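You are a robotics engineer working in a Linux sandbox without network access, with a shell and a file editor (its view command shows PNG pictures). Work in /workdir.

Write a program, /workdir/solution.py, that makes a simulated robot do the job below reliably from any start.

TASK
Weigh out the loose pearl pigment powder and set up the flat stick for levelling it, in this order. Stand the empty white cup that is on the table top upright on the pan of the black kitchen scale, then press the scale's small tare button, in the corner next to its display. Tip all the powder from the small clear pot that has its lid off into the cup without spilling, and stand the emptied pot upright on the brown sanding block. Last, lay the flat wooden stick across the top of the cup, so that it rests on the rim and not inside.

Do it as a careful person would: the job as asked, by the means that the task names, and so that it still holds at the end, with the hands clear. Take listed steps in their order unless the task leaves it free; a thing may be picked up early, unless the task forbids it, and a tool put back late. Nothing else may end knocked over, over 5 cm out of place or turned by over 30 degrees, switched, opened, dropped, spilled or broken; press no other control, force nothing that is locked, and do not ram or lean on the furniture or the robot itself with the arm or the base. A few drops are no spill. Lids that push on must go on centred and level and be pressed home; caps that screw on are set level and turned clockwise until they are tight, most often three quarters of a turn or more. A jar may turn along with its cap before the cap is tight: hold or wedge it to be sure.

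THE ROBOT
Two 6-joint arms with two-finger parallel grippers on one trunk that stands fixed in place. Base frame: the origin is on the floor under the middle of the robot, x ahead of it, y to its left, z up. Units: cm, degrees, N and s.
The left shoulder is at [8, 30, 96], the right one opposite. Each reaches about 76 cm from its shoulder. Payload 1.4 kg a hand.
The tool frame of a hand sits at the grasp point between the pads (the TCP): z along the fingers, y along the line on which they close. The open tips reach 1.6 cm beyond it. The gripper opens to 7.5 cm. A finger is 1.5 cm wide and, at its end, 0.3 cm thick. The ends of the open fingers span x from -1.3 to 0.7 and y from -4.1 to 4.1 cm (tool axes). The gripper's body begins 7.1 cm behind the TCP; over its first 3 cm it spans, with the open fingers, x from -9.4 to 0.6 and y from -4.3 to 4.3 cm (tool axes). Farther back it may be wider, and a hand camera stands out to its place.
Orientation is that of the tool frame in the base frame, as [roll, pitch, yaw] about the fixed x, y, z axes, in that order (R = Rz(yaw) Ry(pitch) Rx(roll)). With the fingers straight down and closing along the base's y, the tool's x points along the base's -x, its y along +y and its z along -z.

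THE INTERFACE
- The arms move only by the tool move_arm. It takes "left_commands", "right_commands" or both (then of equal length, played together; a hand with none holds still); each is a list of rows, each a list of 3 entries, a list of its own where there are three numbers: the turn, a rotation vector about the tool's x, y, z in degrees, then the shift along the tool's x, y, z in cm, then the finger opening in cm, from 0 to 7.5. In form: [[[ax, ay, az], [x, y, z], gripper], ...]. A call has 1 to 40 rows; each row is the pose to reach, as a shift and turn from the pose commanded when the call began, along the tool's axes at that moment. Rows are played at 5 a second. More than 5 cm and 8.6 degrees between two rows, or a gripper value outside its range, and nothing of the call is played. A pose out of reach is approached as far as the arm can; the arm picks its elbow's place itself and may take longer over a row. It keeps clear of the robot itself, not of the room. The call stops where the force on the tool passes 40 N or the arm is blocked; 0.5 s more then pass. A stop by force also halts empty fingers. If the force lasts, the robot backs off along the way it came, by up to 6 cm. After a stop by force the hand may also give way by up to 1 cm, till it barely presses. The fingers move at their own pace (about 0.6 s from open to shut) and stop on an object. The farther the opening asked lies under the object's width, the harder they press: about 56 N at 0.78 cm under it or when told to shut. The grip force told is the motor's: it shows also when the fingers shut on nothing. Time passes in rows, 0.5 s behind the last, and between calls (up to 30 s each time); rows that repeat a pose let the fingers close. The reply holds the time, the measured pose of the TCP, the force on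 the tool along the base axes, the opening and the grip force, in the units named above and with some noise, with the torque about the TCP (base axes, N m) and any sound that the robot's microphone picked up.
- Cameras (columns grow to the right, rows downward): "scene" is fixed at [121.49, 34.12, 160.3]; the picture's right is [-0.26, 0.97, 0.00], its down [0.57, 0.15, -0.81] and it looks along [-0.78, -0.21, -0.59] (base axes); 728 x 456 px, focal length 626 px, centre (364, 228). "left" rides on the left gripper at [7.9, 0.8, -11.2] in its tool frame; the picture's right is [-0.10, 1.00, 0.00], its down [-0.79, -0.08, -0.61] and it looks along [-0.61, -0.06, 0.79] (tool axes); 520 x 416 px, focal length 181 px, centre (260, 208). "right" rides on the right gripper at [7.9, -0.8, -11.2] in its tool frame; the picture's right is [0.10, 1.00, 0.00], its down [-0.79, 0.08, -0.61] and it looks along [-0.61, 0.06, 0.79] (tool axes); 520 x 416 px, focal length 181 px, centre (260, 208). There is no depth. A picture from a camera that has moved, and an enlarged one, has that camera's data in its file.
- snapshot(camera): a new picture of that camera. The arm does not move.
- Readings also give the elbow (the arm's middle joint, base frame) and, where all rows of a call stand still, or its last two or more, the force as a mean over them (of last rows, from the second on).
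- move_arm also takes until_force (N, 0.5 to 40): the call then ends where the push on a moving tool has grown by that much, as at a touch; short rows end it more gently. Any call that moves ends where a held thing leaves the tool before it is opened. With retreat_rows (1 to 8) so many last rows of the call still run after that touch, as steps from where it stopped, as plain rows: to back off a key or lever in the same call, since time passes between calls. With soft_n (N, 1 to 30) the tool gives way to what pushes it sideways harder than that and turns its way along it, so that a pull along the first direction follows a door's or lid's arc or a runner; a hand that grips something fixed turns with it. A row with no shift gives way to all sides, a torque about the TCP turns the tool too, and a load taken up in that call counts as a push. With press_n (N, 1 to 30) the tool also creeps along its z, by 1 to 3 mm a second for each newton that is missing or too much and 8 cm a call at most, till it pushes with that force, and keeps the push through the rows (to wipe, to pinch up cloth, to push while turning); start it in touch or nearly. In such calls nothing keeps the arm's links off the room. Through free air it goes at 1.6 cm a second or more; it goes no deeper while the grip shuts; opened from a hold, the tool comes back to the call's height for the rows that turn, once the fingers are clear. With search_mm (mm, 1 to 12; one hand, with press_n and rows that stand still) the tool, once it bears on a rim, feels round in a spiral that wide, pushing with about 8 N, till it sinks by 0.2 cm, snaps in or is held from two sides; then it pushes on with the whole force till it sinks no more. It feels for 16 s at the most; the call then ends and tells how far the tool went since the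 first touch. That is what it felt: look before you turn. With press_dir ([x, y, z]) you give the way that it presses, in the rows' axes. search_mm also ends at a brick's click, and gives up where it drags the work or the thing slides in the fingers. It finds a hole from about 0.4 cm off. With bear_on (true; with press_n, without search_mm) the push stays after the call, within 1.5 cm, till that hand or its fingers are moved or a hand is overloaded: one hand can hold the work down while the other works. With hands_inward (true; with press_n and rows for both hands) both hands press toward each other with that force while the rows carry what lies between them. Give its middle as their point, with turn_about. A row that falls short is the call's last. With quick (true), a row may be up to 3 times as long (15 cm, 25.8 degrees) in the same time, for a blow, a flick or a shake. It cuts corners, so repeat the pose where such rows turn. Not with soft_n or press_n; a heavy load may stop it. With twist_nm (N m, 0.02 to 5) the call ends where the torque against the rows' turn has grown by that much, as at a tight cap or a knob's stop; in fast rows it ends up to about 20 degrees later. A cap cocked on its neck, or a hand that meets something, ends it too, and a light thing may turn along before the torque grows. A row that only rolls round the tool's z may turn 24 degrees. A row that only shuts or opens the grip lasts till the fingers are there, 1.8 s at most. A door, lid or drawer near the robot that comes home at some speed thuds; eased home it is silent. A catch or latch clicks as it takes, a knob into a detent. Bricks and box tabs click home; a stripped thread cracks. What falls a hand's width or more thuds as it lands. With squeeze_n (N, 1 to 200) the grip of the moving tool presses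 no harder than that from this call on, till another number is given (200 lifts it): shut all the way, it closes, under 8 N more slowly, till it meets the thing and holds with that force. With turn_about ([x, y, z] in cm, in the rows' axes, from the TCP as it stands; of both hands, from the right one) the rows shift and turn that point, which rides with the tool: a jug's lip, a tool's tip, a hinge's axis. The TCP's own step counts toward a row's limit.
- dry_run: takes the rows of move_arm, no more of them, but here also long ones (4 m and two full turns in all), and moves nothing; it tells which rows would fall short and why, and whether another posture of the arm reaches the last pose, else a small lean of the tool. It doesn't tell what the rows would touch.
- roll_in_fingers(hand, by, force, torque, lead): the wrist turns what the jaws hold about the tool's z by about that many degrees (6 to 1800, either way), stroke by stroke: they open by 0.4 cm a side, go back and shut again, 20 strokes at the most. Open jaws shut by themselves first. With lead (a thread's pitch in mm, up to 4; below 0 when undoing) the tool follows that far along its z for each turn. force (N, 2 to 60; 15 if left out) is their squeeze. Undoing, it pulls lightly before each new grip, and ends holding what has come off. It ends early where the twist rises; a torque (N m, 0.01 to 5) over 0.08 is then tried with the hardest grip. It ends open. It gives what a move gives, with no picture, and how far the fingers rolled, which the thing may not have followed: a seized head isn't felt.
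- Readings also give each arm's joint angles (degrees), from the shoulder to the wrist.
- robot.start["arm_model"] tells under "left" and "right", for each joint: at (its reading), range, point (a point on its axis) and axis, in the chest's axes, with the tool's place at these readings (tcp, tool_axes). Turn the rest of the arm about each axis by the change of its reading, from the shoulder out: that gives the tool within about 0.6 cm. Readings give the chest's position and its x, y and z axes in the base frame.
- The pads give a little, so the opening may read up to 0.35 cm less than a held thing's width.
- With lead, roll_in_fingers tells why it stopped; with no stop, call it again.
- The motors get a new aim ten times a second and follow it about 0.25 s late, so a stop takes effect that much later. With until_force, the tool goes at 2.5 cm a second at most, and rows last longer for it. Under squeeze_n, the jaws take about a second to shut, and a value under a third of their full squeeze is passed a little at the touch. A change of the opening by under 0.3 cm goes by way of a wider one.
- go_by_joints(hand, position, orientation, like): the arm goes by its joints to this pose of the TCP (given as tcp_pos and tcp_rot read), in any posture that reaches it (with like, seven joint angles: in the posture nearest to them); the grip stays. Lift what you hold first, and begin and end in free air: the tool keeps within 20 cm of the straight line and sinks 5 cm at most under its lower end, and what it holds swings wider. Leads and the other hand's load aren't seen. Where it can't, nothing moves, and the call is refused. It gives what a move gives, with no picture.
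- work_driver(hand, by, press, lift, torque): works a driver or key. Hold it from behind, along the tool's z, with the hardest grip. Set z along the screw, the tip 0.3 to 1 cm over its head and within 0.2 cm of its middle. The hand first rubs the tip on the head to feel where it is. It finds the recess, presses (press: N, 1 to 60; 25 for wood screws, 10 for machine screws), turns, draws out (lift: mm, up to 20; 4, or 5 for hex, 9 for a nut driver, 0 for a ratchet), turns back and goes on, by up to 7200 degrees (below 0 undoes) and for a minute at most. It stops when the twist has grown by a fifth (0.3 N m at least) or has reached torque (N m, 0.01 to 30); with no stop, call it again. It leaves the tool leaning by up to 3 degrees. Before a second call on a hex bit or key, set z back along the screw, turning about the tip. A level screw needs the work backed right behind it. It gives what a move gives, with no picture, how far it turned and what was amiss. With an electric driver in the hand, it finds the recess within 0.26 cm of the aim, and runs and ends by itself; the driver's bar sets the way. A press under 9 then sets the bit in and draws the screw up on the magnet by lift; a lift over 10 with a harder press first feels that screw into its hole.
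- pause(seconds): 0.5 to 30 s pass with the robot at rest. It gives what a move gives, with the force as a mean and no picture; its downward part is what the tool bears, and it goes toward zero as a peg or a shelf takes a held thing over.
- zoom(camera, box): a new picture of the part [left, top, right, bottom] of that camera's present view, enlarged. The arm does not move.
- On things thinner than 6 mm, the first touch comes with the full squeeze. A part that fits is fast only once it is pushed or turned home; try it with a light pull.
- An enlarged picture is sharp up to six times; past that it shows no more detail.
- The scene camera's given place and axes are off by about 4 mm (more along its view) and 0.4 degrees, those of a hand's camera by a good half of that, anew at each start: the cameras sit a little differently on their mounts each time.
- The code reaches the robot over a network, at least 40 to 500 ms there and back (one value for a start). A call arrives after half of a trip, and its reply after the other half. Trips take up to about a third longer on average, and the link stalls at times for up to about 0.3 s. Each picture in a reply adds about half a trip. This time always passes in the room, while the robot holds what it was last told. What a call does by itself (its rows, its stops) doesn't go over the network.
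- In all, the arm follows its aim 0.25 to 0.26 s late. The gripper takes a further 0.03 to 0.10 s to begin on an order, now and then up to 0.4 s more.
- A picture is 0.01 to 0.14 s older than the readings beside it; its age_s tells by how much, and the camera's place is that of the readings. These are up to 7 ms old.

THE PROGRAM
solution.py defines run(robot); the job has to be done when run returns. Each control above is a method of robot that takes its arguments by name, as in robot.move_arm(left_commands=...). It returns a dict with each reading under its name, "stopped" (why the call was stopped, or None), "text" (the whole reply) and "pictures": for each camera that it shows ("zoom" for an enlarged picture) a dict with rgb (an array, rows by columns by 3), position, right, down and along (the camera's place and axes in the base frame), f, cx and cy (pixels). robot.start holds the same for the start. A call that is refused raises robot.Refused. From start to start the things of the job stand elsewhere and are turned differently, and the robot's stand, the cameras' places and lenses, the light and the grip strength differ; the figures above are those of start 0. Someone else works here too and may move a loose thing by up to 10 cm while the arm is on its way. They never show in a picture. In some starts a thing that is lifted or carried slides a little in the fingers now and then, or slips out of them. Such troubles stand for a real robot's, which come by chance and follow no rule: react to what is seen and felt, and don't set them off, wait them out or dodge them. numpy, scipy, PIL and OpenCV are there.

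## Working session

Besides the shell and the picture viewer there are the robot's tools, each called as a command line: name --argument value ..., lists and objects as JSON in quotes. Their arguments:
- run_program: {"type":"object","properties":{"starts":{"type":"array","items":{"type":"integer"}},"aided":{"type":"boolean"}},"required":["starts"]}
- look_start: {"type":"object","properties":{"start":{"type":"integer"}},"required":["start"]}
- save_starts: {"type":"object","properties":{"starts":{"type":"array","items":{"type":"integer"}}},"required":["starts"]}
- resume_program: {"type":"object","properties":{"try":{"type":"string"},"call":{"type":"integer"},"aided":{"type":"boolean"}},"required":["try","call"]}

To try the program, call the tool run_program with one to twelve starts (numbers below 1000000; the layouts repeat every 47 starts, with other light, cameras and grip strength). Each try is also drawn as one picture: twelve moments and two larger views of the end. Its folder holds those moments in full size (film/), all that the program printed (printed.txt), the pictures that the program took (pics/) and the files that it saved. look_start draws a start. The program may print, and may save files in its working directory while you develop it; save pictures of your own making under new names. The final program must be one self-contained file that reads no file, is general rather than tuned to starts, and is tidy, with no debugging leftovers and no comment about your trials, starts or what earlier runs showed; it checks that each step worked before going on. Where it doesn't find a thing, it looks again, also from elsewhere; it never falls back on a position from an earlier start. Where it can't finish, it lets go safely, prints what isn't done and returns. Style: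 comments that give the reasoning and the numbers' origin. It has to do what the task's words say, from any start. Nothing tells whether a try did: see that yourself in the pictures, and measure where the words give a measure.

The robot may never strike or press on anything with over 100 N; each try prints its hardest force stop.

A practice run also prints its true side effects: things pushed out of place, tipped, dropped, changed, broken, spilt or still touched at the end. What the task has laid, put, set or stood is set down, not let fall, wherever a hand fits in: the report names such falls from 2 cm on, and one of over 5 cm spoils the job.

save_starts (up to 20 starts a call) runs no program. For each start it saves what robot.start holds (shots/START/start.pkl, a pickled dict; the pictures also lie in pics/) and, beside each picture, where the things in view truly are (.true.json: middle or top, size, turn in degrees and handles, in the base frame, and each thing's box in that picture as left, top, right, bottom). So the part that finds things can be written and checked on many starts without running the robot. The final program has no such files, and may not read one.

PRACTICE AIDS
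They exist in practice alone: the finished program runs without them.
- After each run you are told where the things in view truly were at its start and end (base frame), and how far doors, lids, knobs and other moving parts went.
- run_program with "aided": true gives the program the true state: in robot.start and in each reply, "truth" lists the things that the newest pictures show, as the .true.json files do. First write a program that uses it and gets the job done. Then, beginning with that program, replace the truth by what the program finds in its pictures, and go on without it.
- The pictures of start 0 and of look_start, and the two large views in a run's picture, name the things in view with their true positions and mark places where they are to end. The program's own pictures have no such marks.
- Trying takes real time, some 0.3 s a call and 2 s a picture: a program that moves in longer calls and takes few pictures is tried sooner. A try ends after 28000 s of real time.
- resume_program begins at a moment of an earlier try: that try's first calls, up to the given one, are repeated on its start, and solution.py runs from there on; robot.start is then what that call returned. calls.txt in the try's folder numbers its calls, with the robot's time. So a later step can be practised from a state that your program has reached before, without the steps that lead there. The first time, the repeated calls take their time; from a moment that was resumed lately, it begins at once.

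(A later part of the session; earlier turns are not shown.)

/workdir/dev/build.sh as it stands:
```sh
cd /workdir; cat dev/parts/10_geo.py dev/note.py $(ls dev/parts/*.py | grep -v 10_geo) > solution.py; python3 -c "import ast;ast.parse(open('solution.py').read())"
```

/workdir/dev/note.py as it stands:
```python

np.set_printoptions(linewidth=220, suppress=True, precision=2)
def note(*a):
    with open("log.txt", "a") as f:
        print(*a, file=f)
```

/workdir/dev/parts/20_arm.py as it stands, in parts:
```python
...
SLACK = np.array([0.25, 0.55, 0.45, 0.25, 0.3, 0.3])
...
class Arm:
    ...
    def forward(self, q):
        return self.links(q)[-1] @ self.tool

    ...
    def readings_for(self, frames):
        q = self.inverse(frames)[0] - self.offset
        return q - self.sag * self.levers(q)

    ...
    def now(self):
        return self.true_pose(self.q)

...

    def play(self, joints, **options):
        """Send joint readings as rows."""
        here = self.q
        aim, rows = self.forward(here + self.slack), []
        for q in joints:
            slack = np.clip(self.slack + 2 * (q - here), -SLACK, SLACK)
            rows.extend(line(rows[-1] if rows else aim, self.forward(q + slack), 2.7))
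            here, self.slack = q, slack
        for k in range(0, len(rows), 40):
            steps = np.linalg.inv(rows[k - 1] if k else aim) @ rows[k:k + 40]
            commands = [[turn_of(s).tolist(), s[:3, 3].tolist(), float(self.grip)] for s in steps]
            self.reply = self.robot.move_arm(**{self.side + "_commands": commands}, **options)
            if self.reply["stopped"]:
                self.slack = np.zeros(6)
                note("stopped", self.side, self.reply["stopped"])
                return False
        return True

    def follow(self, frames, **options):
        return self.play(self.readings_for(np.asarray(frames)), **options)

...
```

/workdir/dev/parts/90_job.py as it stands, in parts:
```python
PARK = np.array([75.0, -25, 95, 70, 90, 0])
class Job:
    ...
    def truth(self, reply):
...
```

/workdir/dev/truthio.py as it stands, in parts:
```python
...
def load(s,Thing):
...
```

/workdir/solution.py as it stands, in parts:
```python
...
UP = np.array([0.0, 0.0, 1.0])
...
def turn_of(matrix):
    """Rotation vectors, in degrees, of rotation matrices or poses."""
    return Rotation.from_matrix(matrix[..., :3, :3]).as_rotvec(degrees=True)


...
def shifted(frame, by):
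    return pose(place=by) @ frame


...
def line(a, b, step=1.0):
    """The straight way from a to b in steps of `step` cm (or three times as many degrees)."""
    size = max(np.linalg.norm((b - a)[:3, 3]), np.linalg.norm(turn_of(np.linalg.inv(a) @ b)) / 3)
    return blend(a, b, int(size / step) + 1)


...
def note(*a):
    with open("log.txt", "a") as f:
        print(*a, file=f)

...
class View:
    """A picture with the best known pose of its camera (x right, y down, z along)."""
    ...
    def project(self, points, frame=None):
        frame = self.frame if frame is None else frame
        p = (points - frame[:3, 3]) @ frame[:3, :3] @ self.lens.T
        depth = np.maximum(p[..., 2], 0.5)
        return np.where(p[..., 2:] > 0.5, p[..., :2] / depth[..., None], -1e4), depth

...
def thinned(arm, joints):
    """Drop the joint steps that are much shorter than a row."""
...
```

```bash
cd /workdir && cat dev/parts/42_pour.py dev/parts/90_job.py; nproc; free -g
```

```text
MOUTH = 2.45


def tipped(cup, tilt, side, yaw, height):
    """Pot poses with the lowest point of the lip `height` over the cup's rim."""
    axes = about(2, yaw) @ turn(tilt[..., None] * heading(side + 90))
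    lip = (axes @ (MOUTH * heading(side) + SIZES["pot"][2] * UP)[..., None])[..., 0]
    short = np.interp(tilt, [110, 180], [0.7, MOUTH])
    height = np.maximum(height, 1.8 + 4.4 * np.cos(np.radians(tilt)))
    spout = cup.top + height[..., None] * UP - short[..., None] * heading(yaw + side)
    return pose(axes, spout - lip), spout


def plan_pour(arm, hold, cup, things):
    """(cost, tool poses, tilts) from upright beside the cup to as near upside down as the arm can."""
    tilts, sides = np.arange(0, 171, 10.0), np.arange(-105, 106, 15.0)
    yaws = np.arange(-120, 121, 10.0) + bearing(cup.foot - arm.base)
    cells = grid(tilts, sides, yaws)
    cost, heights = np.full(len(cells), np.inf), np.zeros(len(cells))
    for height in (2.0, 3.0, 4.0, 5.0, 6.5):
        todo = np.flatnonzero(cost > 0.25 * height)
        pots, spouts = tipped(cup, *cells[todo].T, height)
        ease = arm.ease(pots @ hold)
        todo, pots, spouts, ease = (a[ease > 0.3] for a in (todo, pots, spouts, ease))
        if not len(todo):
            continue
        points, radii = arm.balls(pots @ hold, 5.4)
        clear = clearance(points, radii, things)
        offset = points - spouts[:, None]
        stream = (np.hypot(np.hypot(offset[..., 0], offset[..., 1]), offset[..., 2].clip(0) * 3) - radii).min(1)
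        flowing = cells[todo, 0] >= 70
        here = (0.25 * height + 2 * np.clip(2 - clear, 0, 2) ** 2 + np.clip(1 - ease, 0, 1)
                + flowing * 2 * np.clip(2.0 - stream, 0, 2) ** 2)
        here[(clear < 1.0) | (flowing & (stream < 1.0))] = np.inf
        better = here < cost[todo]
        cost[todo[better]], heights[todo[better]] = here[better], height
    cost = cost.reshape(len(tilts), len(sides), len(yaws))
    moves = grid([-1, 0, 1], [-2, -1, 0, 1, 2]).astype(int)
    totals, came = [cost[0]], []
    for layer in cost[1:]:
        padded = np.pad(totals[-1], 2, constant_values=np.inf)
        options = np.array([padded[2 + i:2 + i + len(sides), 2 + j:2 + j + len(yaws)] + 0.3 * i * i + 0.15 * j * j for i, j in moves])
        totals.append(layer + options.min(0))
        came.append(options.argmin(0))
    worth = [total.min() - 0.5 * tilt for total, tilt in zip(totals, tilts)]
    last = int(np.argmin(worth))
    if tilts[last] < 120 or np.isinf(worth[last]):
        return np.inf, None, None
    chain = [np.array(np.unravel_index(totals[last].argmin(), totals[last].shape))]
    for options in came[:last][::-1]:
        chain.append(chain[-1] + moves[options[tuple(chain[-1])]])
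    index = np.ravel_multi_index((np.arange(last + 1), *np.transpose(chain[::-1])), cost.shape)
    return worth[last], tipped(cup, *cells[index].T, heights[index])[0] @ hold, np.c_[cells[index], heights[index]]


PARK = np.array([75.0, -25, 95, 70, 90, 0])


class Job:
    def __init__(self, robot):
        self.robot = robot
        self.arms = [Arm(robot, side) for side in ("left", "right")]
        self.cal = Calibration(self.arms)
        self.things = {}

    def others(self, *names):
        return [t for name, t in self.things.items() if name not in names]

    def scene(self, box=None):
        if box is None:
            reply = self.robot.snapshot(camera="scene")
        else:
            reply = self.robot.zoom(camera="scene", box=[float(b) for b in box])
        self.truth(reply)
        return View(next(iter(reply["pictures"].values())), lambda given: given @ self.cal.scene)

    def close_up(self, point, radius):
        whole = View(self.robot.start["pictures"]["scene"], lambda given: given @ self.cal.scene)
        pixel, depth = whole.project(point)
        half = radius * whole.lens[0, 0] / depth
        return self.scene(np.clip(np.r_[pixel - half, pixel + half], 0, whole.shape[::-1] * 2))

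    def hand_view(self, arm):
        reply = self.robot.snapshot(camera=arm.side)
        self.truth(reply)
        seat = np.linalg.inv(arm.forward(arm.q))
        return View(reply["pictures"][arm.side], lambda given: arm.now @ seat @ given @ arm.mount)

    def truth(self, reply):
        kinds = {'mixing cup':'cup','pearl pigment pot':'pot','gloss paint tin':'tin','sanding block':'block','stir stick':'stick','kitchen scale':'scale','lid':'lid'}
        for t in reply.get("truth", []):
            k = kinds.get(t["name"])
            if k:
                name = k
                if k == "tin":
                    name = next((n for n in self.things if n.startswith("tin") and abs(self.things[n].foot[1] - t["centre"][1]) < 12), "tin%d" % len(self.things))
                new = Thing(k, t["centre"][:2] + t["foot_top_z"][:1], t["yaw"])
                if name not in self.things or np.linalg.norm(new.foot - self.things[name].foot) > 0.15:
                    note("  truth", name, t["centre"], t["foot_top_z"], t["yaw"], "tilt", t["tilt"])
                self.things[name] = new

    def park(self, arm):
        goal = arm.true_pose(PARK * [arm.out * arm.axes[0, 2], 1, 1, 1, 1, 1])
        self.travel(arm, goal)

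    def travel(self, arm, goal):
        for other in self.arms:
            if other is not arm and abs(other.q[0]) < 60:
                self.park(other)
        arm.play(route(arm, goal, self.others()))

    def wake(self):
        for arm in self.arms:
            here = arm.now
            arm.go(shifted(here, max(0.0, 101 - here[2, 3]) * UP), 2.5)
            folded = np.r_[arm.q[0], PARK[1:]]
            parked = PARK * [arm.out * arm.axes[0, 2], 1, 1, 1, 1, 1]
            arm.play(thinned(arm, np.r_[np.linspace(arm.q, folded, 30), np.linspace(folded, parked, 30)]))

    def calibrate(self):
        height, width = self.robot.start["pictures"]["scene"]["rgb"].shape[:2]
        tiles = [self.scene(np.array([i, j, i + 1, j + 1]) * [width, height, width, height] / 2) for i in (0, 1) for j in (0, 1)]
        self.cal.map = BenchMap(tiles)
        for arm in self.arms:
            middle = bearing(self.things["scale"].foot - arm.base) * 0.8
            for swing, distance, yaw, roll in [(0, 36, 0, 0), (-12, 44, -30, -70), (12, 44, 30, 70), (0, 62, 0, 85),
                                               (-10, 62, 0, -85), (10, 38, 35, -20), (-8, 38, -35, 20)]:
                for pitch in range(10, 90, 5):
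                    goal = arm.polar(middle + swing, distance, 112, pitch, yaw, roll)
                    if arm.ease(goal) > 1.2:
                        break
                self.travel(arm, goal)
                self.cal.add(arm, self.hand_view(arm))
                if self.cal.count(arm) == 4:
                    self.cal.solve()
            self.park(arm)
        self.cal.solve()

    def place_cup(self):
        self.scene()
        cup, scale = self.things["cup"], self.things["scale"]
        spot = scale.top + 1.8 * heading(scale.yaw + 90)
        arm, pick, way, put, hold = plan_cup(self.arms, cup, spot, self.others("cup"))
        note("hold", hold[:3, 2], hold[:3, 3])
        arm.fingers(3.0, 3)
        self.travel(arm, pick[-1])
        arm.settle(pick[-1], 0.3)
        self.cal.add(arm, self.hand_view(arm)) and self.cal.solve()
        arm.go(pick[1], 0.8)
        arm.go(pick[0], 0.5, 0.12)
        self.close_up(cup.top, 9)
        note("gap", arm.fingers(0, 7, 20, 4))
        self.hand_view(arm)
        arm.follow(way[:4])
        self.hand_view(arm); self.close_up(cup.top, 9)
        arm.follow(way[4:])
        self.hand_view(arm)
        arm.go(shifted(put[0], 0.1 * UP), 0.4, 0.15)
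        self.hand_view(arm)
        arm.fingers(3.0, 2, steps=4)
        arm.go(put[-1], 0.8)
        self.hand_view(arm)
        self.park(arm)
        self.close_up(scale.top, 14)

    def tare(self):
        scale = self.things["scale"]
        button = apply(scale.frame, [(5.5, -8.6, 2.1)])[0]
        arm, way = plan_press(self.arms, button, self.others())
        arm.fingers(0, 4, 10)
        self.travel(arm, way[-1])
        self.cal.add(arm, self.hand_view(arm)) and self.cal.solve()
        arm.go(way[1], 0.8, 0.1)
        self.hand_view(arm)
        arm.go(shifted(way[0], -0.7 * UP), 0.3)
        note("pressed", (arm.now - way[0])[:3, 3], arm.reply[arm.side + "_wrist_force"], arm.reply["text"][-200:])
        self.hand_view(arm)
        arm.go(way[-1], 1.0)
        self.park(arm)
        self.close_up(scale.top, 14)

    def pour_test(self):
        pot, cup = self.things["pot"], self.things["cup"]
        obs = self.others("pot"); plans = []
        for arm in self.arms:
            G = pose(pointing(0, 85), [-0.4, 0, 1.7])
            yaw = np.arange(-60, 61, 15) + bearing(pot.foot - arm.base)
            W = pose(about(2, yaw), pot.foot)[:, None] @ shifted(G, np.array([[0, 0, 0], [-2, 0, 1], [-6, 0, 2], [0, 0, 3]]))
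            c0 = cost_of(arm, W, 7.5, obs, want=1, need=.15) + abs(np.arange(-60, 61, 15)) / 60
            P = grid(np.arange(-75, 76, 15) + bearing(cup.foot - arm.base), [-90, -75, -60, -45, 45, 60, 75, 90], [-40, -20, 0, 20, 40], [2., 3, 4., 6.])
            yaw, beta, dy, h = P.T[..., None]
            tau = np.arange(0, 141, 10.)[None]
            R = about(2, yaw + dy * (tau / 140 - 1)) @ turn(tau[..., None] * heading(beta + 90))
            lip = 2.45 * heading(beta) + 4.4 * UP
            hh = np.maximum(h, 1.5 + 4.4 * np.cos(np.radians(tau)))
            O = pose(R, cup.top + hh[..., None] * UP - (R @ lip[..., None])[..., 0])
            c = cost_of(arm, O @ G, 5.6, obs, want=1.5, need=.8) + h[:, 0] + abs(dy[:, 0]) / 40
            plans.append((c.min() + c0.min(), arm, W[c0.argmin()], (O @ G)[c.argmin()], P[c.argmin()]))
        arm, pick, pour, P = cheapest(plans, "pour")
        note("pour", P)
        arm.fingers(7.5, 4)
        self.travel(arm, pick[2]); arm.settle(pick[2], 0.3)
        self.cal.add(arm, self.hand_view(arm)) and self.cal.solve()
        arm.go(pick[1], 0.8); arm.go(pick[0], 0.5, 0.12)
        note("gap", arm.fingers(0, 7, 25))
        self.hand_view(arm)
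        way = carry(arm, pick[0], shifted(pour[0], -UP), 2.5, 1.5)
        arm.follow(way)
        for k, T in enumerate(pour[1:]):
            arm.go(T, 1.0)
            if k >= 3:
                self.close_up(cup.top - 3 * UP, 13)
        arm.follow(pour[::-1]); arm.follow(way[::-1]); arm.go(pick[0], 0.4, 0.15)
        arm.fingers(7.5, 4); arm.go(pick[2]); self.hand_view(arm); self.park(arm)
        self.close_up(cup.top - 3 * UP, 13)


def run(robot):
    job = Job(robot)
    job.truth(robot.start)
    job.wake()
    job.calibrate()
    job.place_cup()
    job.tare()
    job.pour_test()
2
               total        used        free      shared  buff/cache   available
Mem:               3           0           3           0           0           3
Swap:              0           0           0
```

View /workdir/start0/pics/000_scene.png

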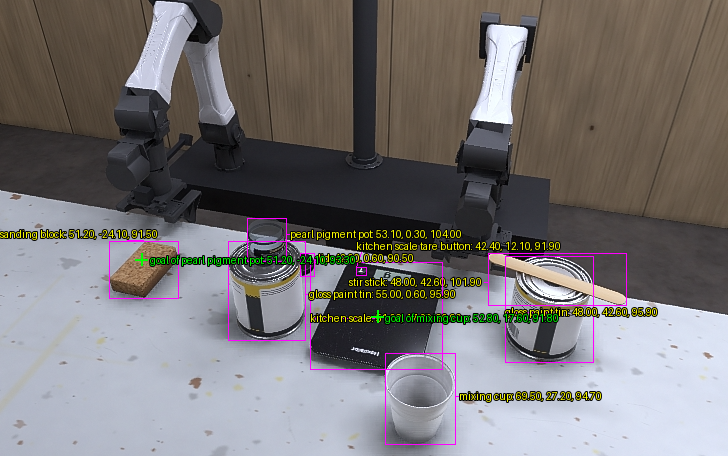

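```bash
cd /workdir && ls runs runs/008_start7 runs/008_start7/pics | head -150; cat dev/pm.py dev/mont.py dev/truthio.py; ls shots/7 shots/7/pics; cat shots/7/pics/*scene.true.json | head -c 3000
```

```text
runs:
004_start0
005_start0
006_start2
007_start0
007_start8
008_start7

runs/008_start7:
calls.txt
film
film.png
log.txt
pics
printed.txt
solution.py

runs/008_start7/pics:
000_left.json
000_left.png
000_right.json
000_right.png
000_scene.json
000_scene.png
007_zoom.json
007_zoom.png
008_zoom.json
008_zoom.png
009_zoom.json
009_zoom.png
010_zoom.json
010_zoom.png
013_left.json
013_left.png
015_left.json
015_left.png
018_left.json
018_left.png
020_left.json
020_left.png
023_left.json
023_left.png
025_left.json
025_left.png
028_left.json
028_left.png
033_right.json
033_right.png
035_right.json
035_right.png
038_right.json
038_right.png
040_right.json
040_right.png
043_right.json
043_right.png
046_right.json
046_right.png
048_right.json
048_right.png
052_scene.json
052_scene.png
059_left.json
059_left.png
065_zoom.json
065_zoom.png
067_left.json
067_left.png
070_left.json
070_left.png
071_zoom.json
071_zoom.png
073_left.json
073_left.png
080_left.json
080_left.png
084_left.json
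084_left.png
087_zoom.json
087_zoom.png
092_left.json
092_left.png
098_left.json
098_left.png
101_left.json
101_left.png
106_zoom.json
106_zoom.png
112_left.json
112_left.png
119_left.json
119_left.png
126_zoom.json
126_zoom.png
128_zoom.json
128_zoom.png
130_zoom.json
130_zoom.png
132_zoom.json
132_zoom.png
134_zoom.json
134_zoom.png
136_zoom.json
136_zoom.png
138_zoom.json
138_zoom.png
141_zoom.json
141_zoom.png
143_zoom.json
143_zoom.png
145_zoom.json
145_zoom.png
147_zoom.json
147_zoom.png
155_left.json
155_left.png
159_zoom.json
159_zoom.png
import sys,glob; sys.path.insert(0,'/workdir/dev')
from mont import *
run=glob.glob(f'/workdir/runs/{sys.argv[1]}*')[0]; fs=sorted(glob.glob(run+'/pics/*.png'))
sel=sys.argv[2]; cols=int(sys.argv[3]); w=int(sys.argv[4]) if len(sys.argv)>4 else 1500//cols
if ':' in sel:
    a,b=sel.split(':'); fs=fs[int(a) if a else None:int(b) if b else None]
else: fs=[f for n in sel.split(',') for f in fs if int(f.split('/')[-1].split('_')[0])==int(n)]
ims=[]
for f in fs:
    i=cv2.imread(f)
    if i.shape[1]==728 and 'scene' not in f: i=i[:,79:649]
    ims.append(cv2.resize(i,(w,int(i.shape[0]*w/i.shape[1])),interpolation=cv2.INTER_AREA))
mont(ims,cols,'/workdir/dev/m0.png',[f.split('/')[-1][:-4] for f in fs])
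import sys, cv2, numpy as np
def mont(ims, cols, out, labels=None):
    h=max(i.shape[0] for i in ims); w=max(i.shape[1] for i in ims)
    rows=(len(ims)+cols-1)//cols
    M=np.zeros((rows*h,cols*w,3),np.uint8)
    for k,i in enumerate(ims):
        i=i.copy()
        if labels: cv2.putText(i,str(labels[k]),(4,16),0,0.55,(0,255,255),1,cv2.LINE_AA)
        M[k//cols*h:k//cols*h+i.shape[0],k%cols*w:k%cols*w+i.shape[1]]=i
    cv2.imwrite(out,M)
if __name__=='__main__':
    a,b=int(sys.argv[1]),int(sys.argv[2])
    mont([cv2.imread(f'shots/{s}/pics/000_scene.png') for s in range(a,b)],2,sys.argv[3],list(range(a,b)))
import json, pickle, numpy as np
KIND={'mixing cup':'cup','pearl pigment pot':'pot','gloss paint tin':'tin','sanding block':'block','stir stick':'stick','kitchen scale':'scale','lid':'lid'}
def load(s,Thing):
    st=pickle.load(open(f'/workdir/shots/{s}/start.pkl','rb')); T={}
    for c in ['scene','left','right']:
        for t in json.load(open(f'/workdir/shots/{s}/pics/000_{c}.true.json'))['things']:
            k=KIND.get(t['name'])
            if k and k!='tin': T[k]=Thing(k,t['centre'][:2]+t['foot_top_z'][:1],0. if k=='scale' else t['yaw'])
    f=T['scale'].foot
    T['tinL']=Thing('tin',f+[-3,25,0]); T['tinR']=Thing('tin',f+[4,-17,0]); T['lid']=Thing('lid',f+[-9,-17,0])
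    return st,T
shots/7:
pics
start.pkl

shots/7/pics:
000_left.json
000_left.png
000_left.true.json
000_right.json
000_right.png
000_right.true.json
000_scene.json
000_scene.png
000_scene.true.json
{"time_s": 0.0, "things": [{"name": "mixing cup", "centre": [67.8, 21.2, 94.7], "size": [8.8, 8.6, 9.5], "yaw": 80.0, "tilt": 0, "foot_top_z": [90.0, 99.5], "box": [521, 244, 583, 315]}, {"name": "kitchen scale pan", "top": [52.8, 3.1, 91.8], "size": [14.6, 14.0], "yaw": -90.0}, {"name": "kitchen scale tare button", "centre": [42.4, -2.4, 91.9], "handles": [[42.4, -2.4, 92.1]], "moves": "slides", "axis": [0.0, 0.0, -1.0], "now": -0.0, "shut_open": [0.0, 0.2], "box": [332, 240, 342, 249]}, {"name": "pearl pigment pot", "centre": [53.4, -13.5, 104.0], "size": [5.6, 5.6, 4.4], "yaw": -21.0, "tilt": 0, "foot_top_z": [101.8, 106.2], "box": [280, 253, 321, 301]}, {"name": "sanding block", "centre": [50.7, -31.5, 91.5], "size": [11.0, 6.2, 3.0], "yaw": 148.0, "tilt": 0, "foot_top_z": [90.0, 93.0], "box": [159, 324, 220, 401]}, {"name": "stir stick", "centre": [48.0, 28.1, 101.9], "size": [20.0, 2.5, 0.2], "yaw": -105.0, "tilt": 0, "foot_top_z": [101.8, 102.0], "box": [452, 146, 563, 175]}, {"name": "gloss paint tin", "centre": [48.0, 28.1, 95.9], "size": [10.8, 10.8, 11.8], "yaw": -90.0, "tilt": 0, "foot_top_z": [90.0, 101.8], "box": [467, 140, 540, 229]}, {"name": "lid", "centre": [42.0, -13.9, 90.5], "size": [5.5, 5.4, 1.1], "yaw": -90.0, "tilt": 0, "foot_top_z": [90.0, 91.1], "box": [259, 260, 283, 289]}, {"name": "gloss paint tin", "centre": [55.0, -13.9, 95.9], "size": [10.8, 10.8, 11.8], "yaw": -90.0, "tilt": 0, "foot_top_z": [90.0, 101.8], "box": [266, 266, 345, 368]}, {"name": "kitchen scale", "centre": [51.0, 3.1, 90.9], "size": [17.0, 22.0, 1.8], "yaw": -90.0, "tilt": 0, "foot_top_z":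 [90.0, 91.8], "box": [319, 209, 466, 338]}, {"name": "mixing drawer", "centre": [56.5, -41.8, 76.5], "handles": [[33.8, -41.7, 78.0]], "moves": "slides", "axis": [-1.0, 0.0, 0.0], "now": 0.0, "shut_open": [0.0, 38.0]}, {"name": "glove drawer", "centre": [56.4, 9.5, 76.5], "handles": [[33.8, 9.5, 78.0]], "moves": "slides", "axis": [-1.0, 0.0, 0.0], "now": 0.0, "shut_open": [0.0, 38.0]}]}
```

```bash
cd /workdir && python3 dev/pm.py 008 59,67,70,73,80,84,92,98,101,112,119,155 4 400 && cp dev/m0.png dev/m1.png && python3 dev/pm.py 008 65,71,87,106,126,130,134,138,143,145,147,159 4 400; cat runs/008_start7/calls.txt | head -150 | cut -c1-120
```

```text
1 1.9 s move_arm
2 7.0 s move_arm
3 8.9 s move_arm
4 14.0 s move_arm
5 14.2 s zoom
6 14.6 s zoom
7 14.9 s zoom
8 15.2 s zoom
9 22.6 s move_arm
10 22.8 s snapshot
11 25.7 s move_arm
12 25.9 s snapshot
13 30.6 s move_arm
14 30.8 s snapshot
15 34.3 s move_arm
16 34.5 s snapshot
17 42.9 s move_arm
18 43.1 s snapshot
19 47.5 s move_arm
20 47.7 s snapshot
21 52.2 s move_arm
22 52.5 s snapshot
23 60.6 s move_arm
24 68.1 s move_arm
25 68.3 s snapshot
26 71.2 s move_arm
27 71.5 s snapshot
28 76.2 s move_arm
29 76.4 s snapshot
30 79.8 s move_arm
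31 80.0 s snapshot
32 87.1 s move_arm
33 87.3 s snapshot
34 92.2 s move_arm
35 92.5 s snapshot
36 97.2 s move_arm
37 97.4 s snapshot
38 104.3 s move_arm
39 104.7 s snapshot
40 106.8 s move_arm
41 115.6 s move_arm
42 116.5 s move_arm
43 117.5 s move_arm
44 118.5 s move_arm
45 118.7 s snapshot
46 120.7 s move_arm
47 122.3 s move_arm
48 123.3 s move_arm
49 124.2 s move_arm
50 124.4 s zoom
51 128.4 s move_arm
52 128.6 s snapshot
53 130.3 s move_arm
54 130.5 s snapshot
55 130.8 s zoom
56 135.4 s move_arm
57 135.6 s snapshot
58 136.8 s move_arm
59 137.7 s move_arm
60 138.7 s move_arm
61 139.6 s move_arm
62 140.5 s move_arm
63 140.8 s snapshot
64 143.0 s move_arm
65 145.3 s move_arm
66 145.5 s snapshot
67 153.5 s move_arm
68 153.7 s zoom
69 157.0 s move_arm
70 165.8 s move_arm
71 168.2 s move_arm
72 168.4 s snapshot
73 170.5 s move_arm
74 171.4 s move_arm
75 172.3 s move_arm
76 173.3 s move_arm
77 174.2 s move_arm
78 174.4 s snapshot
79 176.1 s move_arm
80 176.3 s snapshot
81 178.1 s move_arm
82 187.0 s move_arm
83 191.7 s move_arm
84 191.9 s zoom
85 194.9 s move_arm
86 203.8 s move_arm
87 205.8 s move_arm
88 206.7 s move_arm
89 206.9 s snapshot
90 209.1 s move_arm
91 210.8 s move_arm
92 211.8 s move_arm
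93 212.7 s move_arm
94 216.2 s move_arm
95 216.4 s snapshot
96 221.5 s move_arm
97 223.1 s move_arm
98 224.6 s move_arm
99 226.3 s move_arm
100 227.8 s move_arm
101 228.0 s zoom
102 229.6 s move_arm
103 229.8 s zoom
104 231.5 s move_arm
105 231.7 s zoom
106 233.3 s move_arm
107 233.6 s zoom
108 235.2 s move_arm
109 235.4 s zoom
110 237.1 s move_arm
111 237.3 s zoom
112 238.9 s move_arm
113 239.1 s zoom
114 240.8 s move_arm
115 241.0 s zoom
116 242.6 s move_arm
117 242.9 s zoom
118 244.5 s move_arm
119 244.7 s zoom
120 246.3 s move_arm
121 246.5 s zoom
122 253.1 s move_arm
123 258.1 s move_arm
124 259.6 s move_arm
125 260.5 s move_arm
126 262.4 s move_arm
127 264.6 s move_arm
128 264.8 s snapshot
129 273.8 s move_arm
130 277.4 s move_arm
131 277.6 s zoom
```

View /workdir/dev/m1.png

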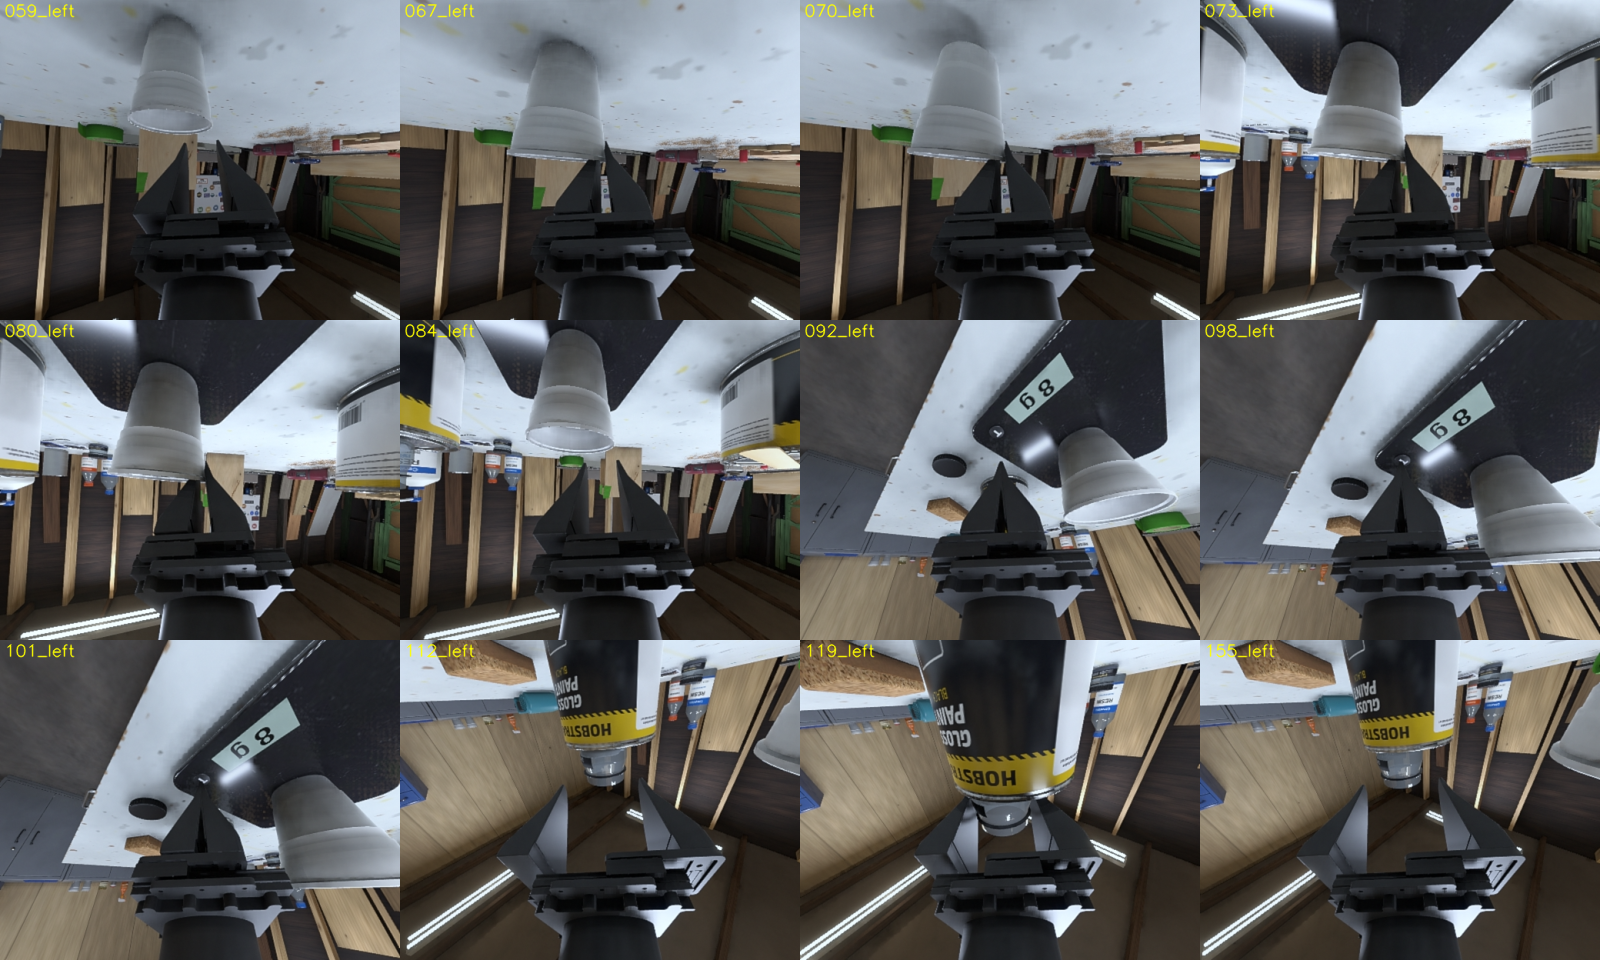

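View /workdir/dev/m0.png

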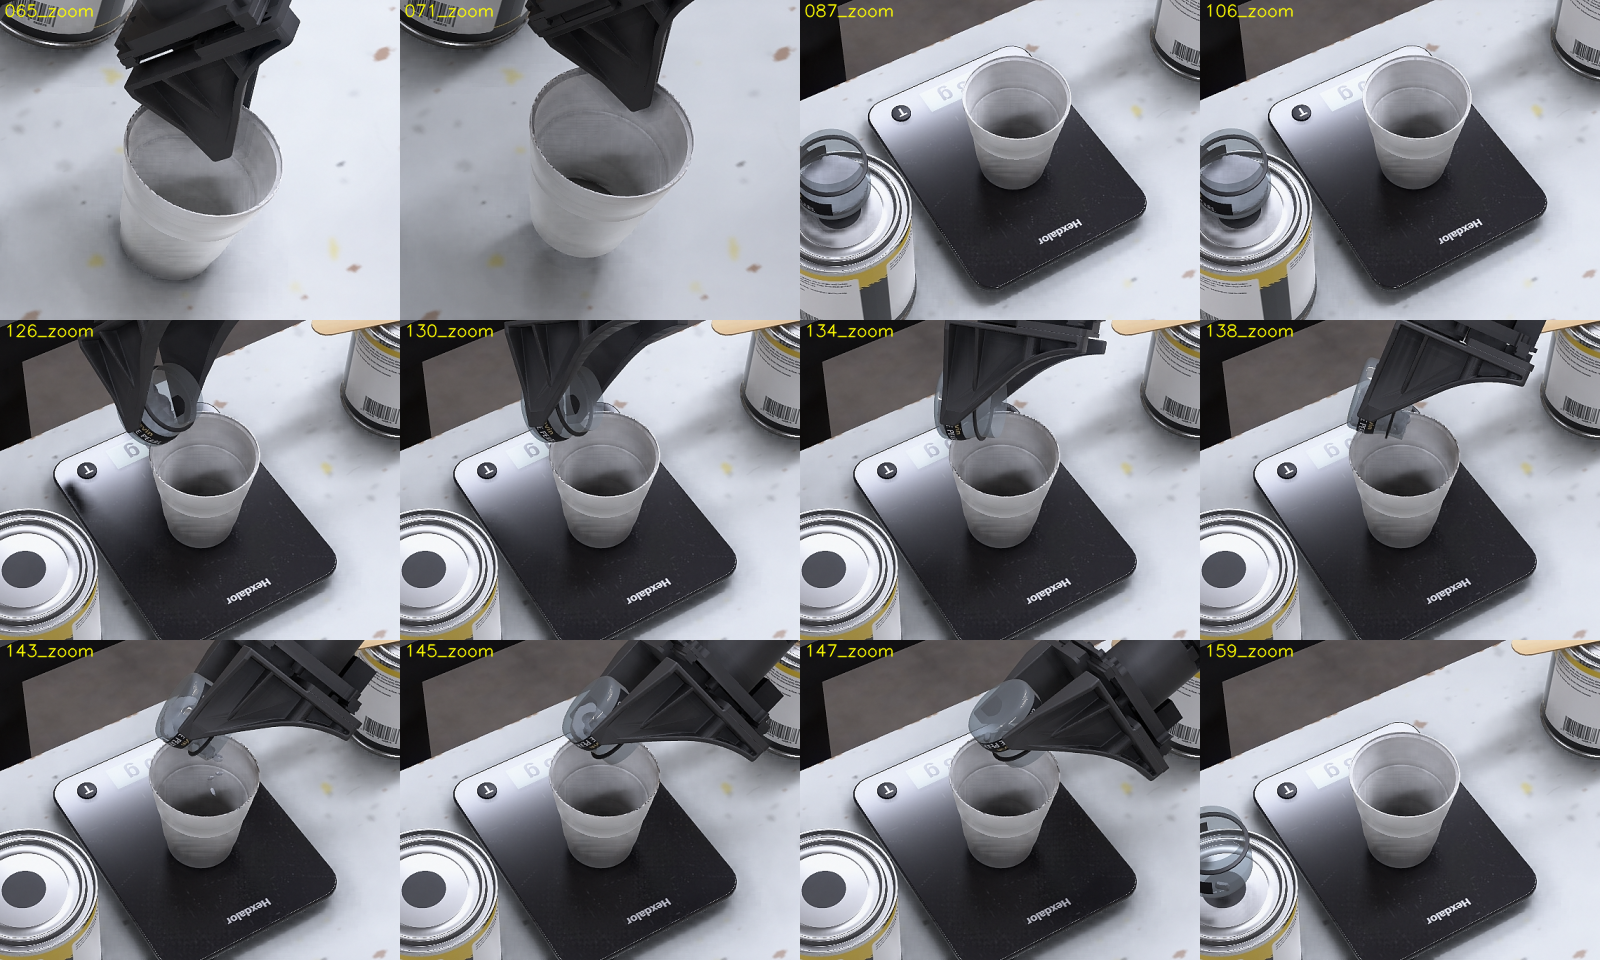

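```bash
cd /workdir && df -h . | tail -1; python3 - <<'E'
import pickle,json,numpy as np,glob
for s in [x for x in range(59) if x!=39]:
    st=pickle.load(open(f'shots/{s}/start.pkl','rb')); p=st['pictures']['scene']
    T={t['name']:t for t in json.load(open(f'shots/{s}/pics/000_scene.true.json'))['things']}
    miss=[n for n in ['mixing cup','pearl pigment pot','sanding block','stir stick','kitchen scale','kitchen scale tare button'] if n not in T]
    print(s,np.round(p['position']).astype(int),int(p['f']),T.get('kitchen scale',{}).get('centre',[0,0])[:2],miss or '', end=' | ' if s%2==0 else '\n')
E
```

```text
/dev/vda        252G  1.7G   80G   3% /
0 [121  34 160] 626 [51.0, 17.6]  | 1 [ 20  55 168] 413 [51.0, -12.2] 
2 [ 80 -40 180] 539 [51.0, 6.5]  | 3 [ 41  63 182] 457 [56.0, 9.6] 
4 [ 74 -48 177] 541 [56.0, 5.2]  | 5 [149  46 169] 626 [56.0, 9.5] 
6 [  3  40 181] 626 [51.0, 11.9]  | 7 [ 99 -29 171] 583 [51.0, 3.1] 
8 [ 92 -90 177] 626 [56.0, 23.0]  | 9 [105   4 174] 540 [46.0, -5.3] 
10 [  5  49 168] 448 [56.0, 0.5]  | 11 [ 77 -47 173] 626 [51.0, 23.1] 
12 [ 72 -42 178] 552 [51.0, 18.0]  | 13 [ 88  61 175] 532 [51.0, 14.5] 
14 [ -4  67 202] 611 [51.0, 1.1]  | 15 [ -4  43 183] 626 [51.0, 19.8] 
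16 [ 97 -37 171] 527 [46.0, -4.2]  | 17 [ 84 -42 169] 527 [51.0, 12.3] 
18 [104  -2 178] 574 [51.0, 6.8]  | 19 [106 -77 179] 626 [56.0, 12.7] 
20 [150 -16 169] 626 [51.0, -3.7]  | 21 [  4 -83 188] 626 [56.0, 3.3] 
22 [ 44 -84 166] 470 [56.0, -6.9]  | 23 [ 16 -64 155] 447 [56.0, 4.7] 
24 [104 -14 183] 599 [51.0, -6.6]  | 25 [ 92 -22 181] 548 [51.0, -0.9] 
26 [106 -29 163] 626 [56.0, 0.5]  | 27 [ 79 -66 180] 525 [51.0, -5.4] 
28 [ 49  61 175] 488 [56.0, 3.8]  | 29 [ 90 -35 186] 499 [51.0, -0.4] 
30 [103 -22 179] 626 [56.0, 3.2]  | 31 [ 76 -68 168] 512 [46.0, -6.4] 
32 [ 10  78 204] 626 [56.0, 8.4]  | 33 [ -7  57 192] 545 [46.0, 34.7] 
34 [ 71 -70 159] 485 [56.0, 1.6]  | 35 [ 46  90 159] 525 [56.0, 18.3] 
36 [108 -33 160] 620 [51.0, 7.8]  | 37 [121  29 156] 607 [56.0, 2.2] 
38 [104 -13 179] 626 [51.0, 11.9]  | 40 [ 79  49 167] 518 [51.0, -5.4]  | 41 [ 63 -76 168] 553 [56.0, -4.4] 
42 [ 25  43 180] 471 [56.0, 2.8]  | 43 [  7 -48 173] 454 [51.0, 12.5] 
44 [ 38  84 160] 528 [56.0, 12.0]  | 45 [ 93  58 177] 539 [51.0, 16.7] 
46 [121 -53 210] 626 [51.0, -12.5]  | 47 [110 -16 172] 626 [51.0, 17.6] 
48 [118 -50 152] 626 [51.0, -12.2]  | 49 [ 68 -52 178] 476 [51.0, 6.5] 
50 [ 22 -62 167] 453 [56.0, 9.6]  | 51 [106 -10 176] 626 [56.0, 5.2] 
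52 [ 30  69 172] 507 [56.0, 9.5]  | 53 [ 72  75 163] 550 [51.0, 11.9] 
54 [ 12  41 178] 555 [51.0, 3.1]  | 55 [ 41  70 186] 464 [56.0, 23.0] 
56 [ 98 -27 179] 588 [46.0, -5.3]  | 57 [ 24  74 151] 585 [56.0, 0.5] 
58 [104  -7 178] 626 [51.0, 23.1]  | 
```

```bash
cd /workdir && python3 - <<'E'
import re
p='dev/parts/20_arm.py'; s=open(p).read()
old=s[s.index('    def play(self, joints, **options):'):s.index('    def follow(self')]
new='''    def rows(self, joints):
        """The present aim and the rows to command for these joint readings."""
        here = self.q
        rows = [self.forward(here + self.slack)]
        for q in joints:
            self.slack = np.clip(self.slack + 2 * (q - here), -SLACK, SLACK)
            rows.extend(line(rows[-1], self.forward(q + self.slack), 2.7))
            here = q
        return np.array(rows)

    def play(self, joints, **options):
        return play({self: joints}, **options)

'''
s=s.replace(old,new)
s+='''

def play(moves, **options):
    """Play joint readings on one arm or on both; False if the robot stopped short."""
    rows = {arm: arm.rows(joints) for arm, joints in moves.items()}
    count = max(len(r) for r in rows.values())
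    for k in range(1, count, 40):
        commands = {}
        for arm, r in rows.items():
            steps = r[np.minimum(np.arange(k - 1, min(k + 40, count)), len(r) - 1)]
            steps = np.linalg.inv(steps[0]) @ steps[1:]
            commands[arm.side + "_commands"] = [[turn_of(s).tolist(), s[:3, 3].tolist(), float(arm.grip)] for s in steps]
        reply = arm.robot.move_arm(**commands, **options)
        for arm in moves:
            arm.reply = reply
            arm.slack = arm.slack * (not reply["stopped"])
        if reply["stopped"]:
            note("stopped", reply["stopped"])
            return False
    return True
'''
open(p,'w').write(s)
E
cp dev/parts/90_job.py dev/job_old.py
cat > dev/probe_views.py <<'E'
import pickle
def run(robot):
    job = Job(robot)
    job.truth(robot.start)
    play({arm: arm.readings_for(line(arm.now, shifted(arm.now, max(0.0, 101 - arm.now[2, 3]) * UP), 2.5)) for arm in job.arms})
    moves = {}
    for arm in job.arms:
        folded = np.r_[arm.q[0], PARK[1:]]
        parked = PARK * [arm.out * arm.axes[0, 2], 1, 1, 1, 1, 1]
        moves[arm] = thinned(arm, np.r_[np.linspace(arm.q, folded, 30), np.linspace(folded, parked, 30)])
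    play(moves)
    pics = []
    def zoom(box):
        r = robot.zoom(camera="scene", box=[float(b) for b in box]); pics.append((box, r["pictures"]["zoom"], r.get("truth")))
    for i in (0, 1):
        for j in (0, 1):
            zoom(np.array([i, j, i + 1, j + 1]) * [364, 228, 364, 228])
    whole = View(robot.start["pictures"]["scene"])
    for name, radius in [("cup", 10), ("pot", 9), ("stick", 12), ("scale", 14)]:
        t = job.things[name]
        pixel, depth = whole.project((t.foot + t.top) / 2 + np.random.normal(0, 1, 3))
        half = radius * whole.lens[0, 0] / depth
        zoom(np.clip(np.r_[pixel - half, pixel + half], 0, whole.shape[::-1] * 2))
    pickle.dump((pics, [a.q for a in job.arms]), open("views.pkl", "wb"))
E
bash dev/build.sh && cat dev/probe_views.py >> solution.py
```

```text
(no output)
```

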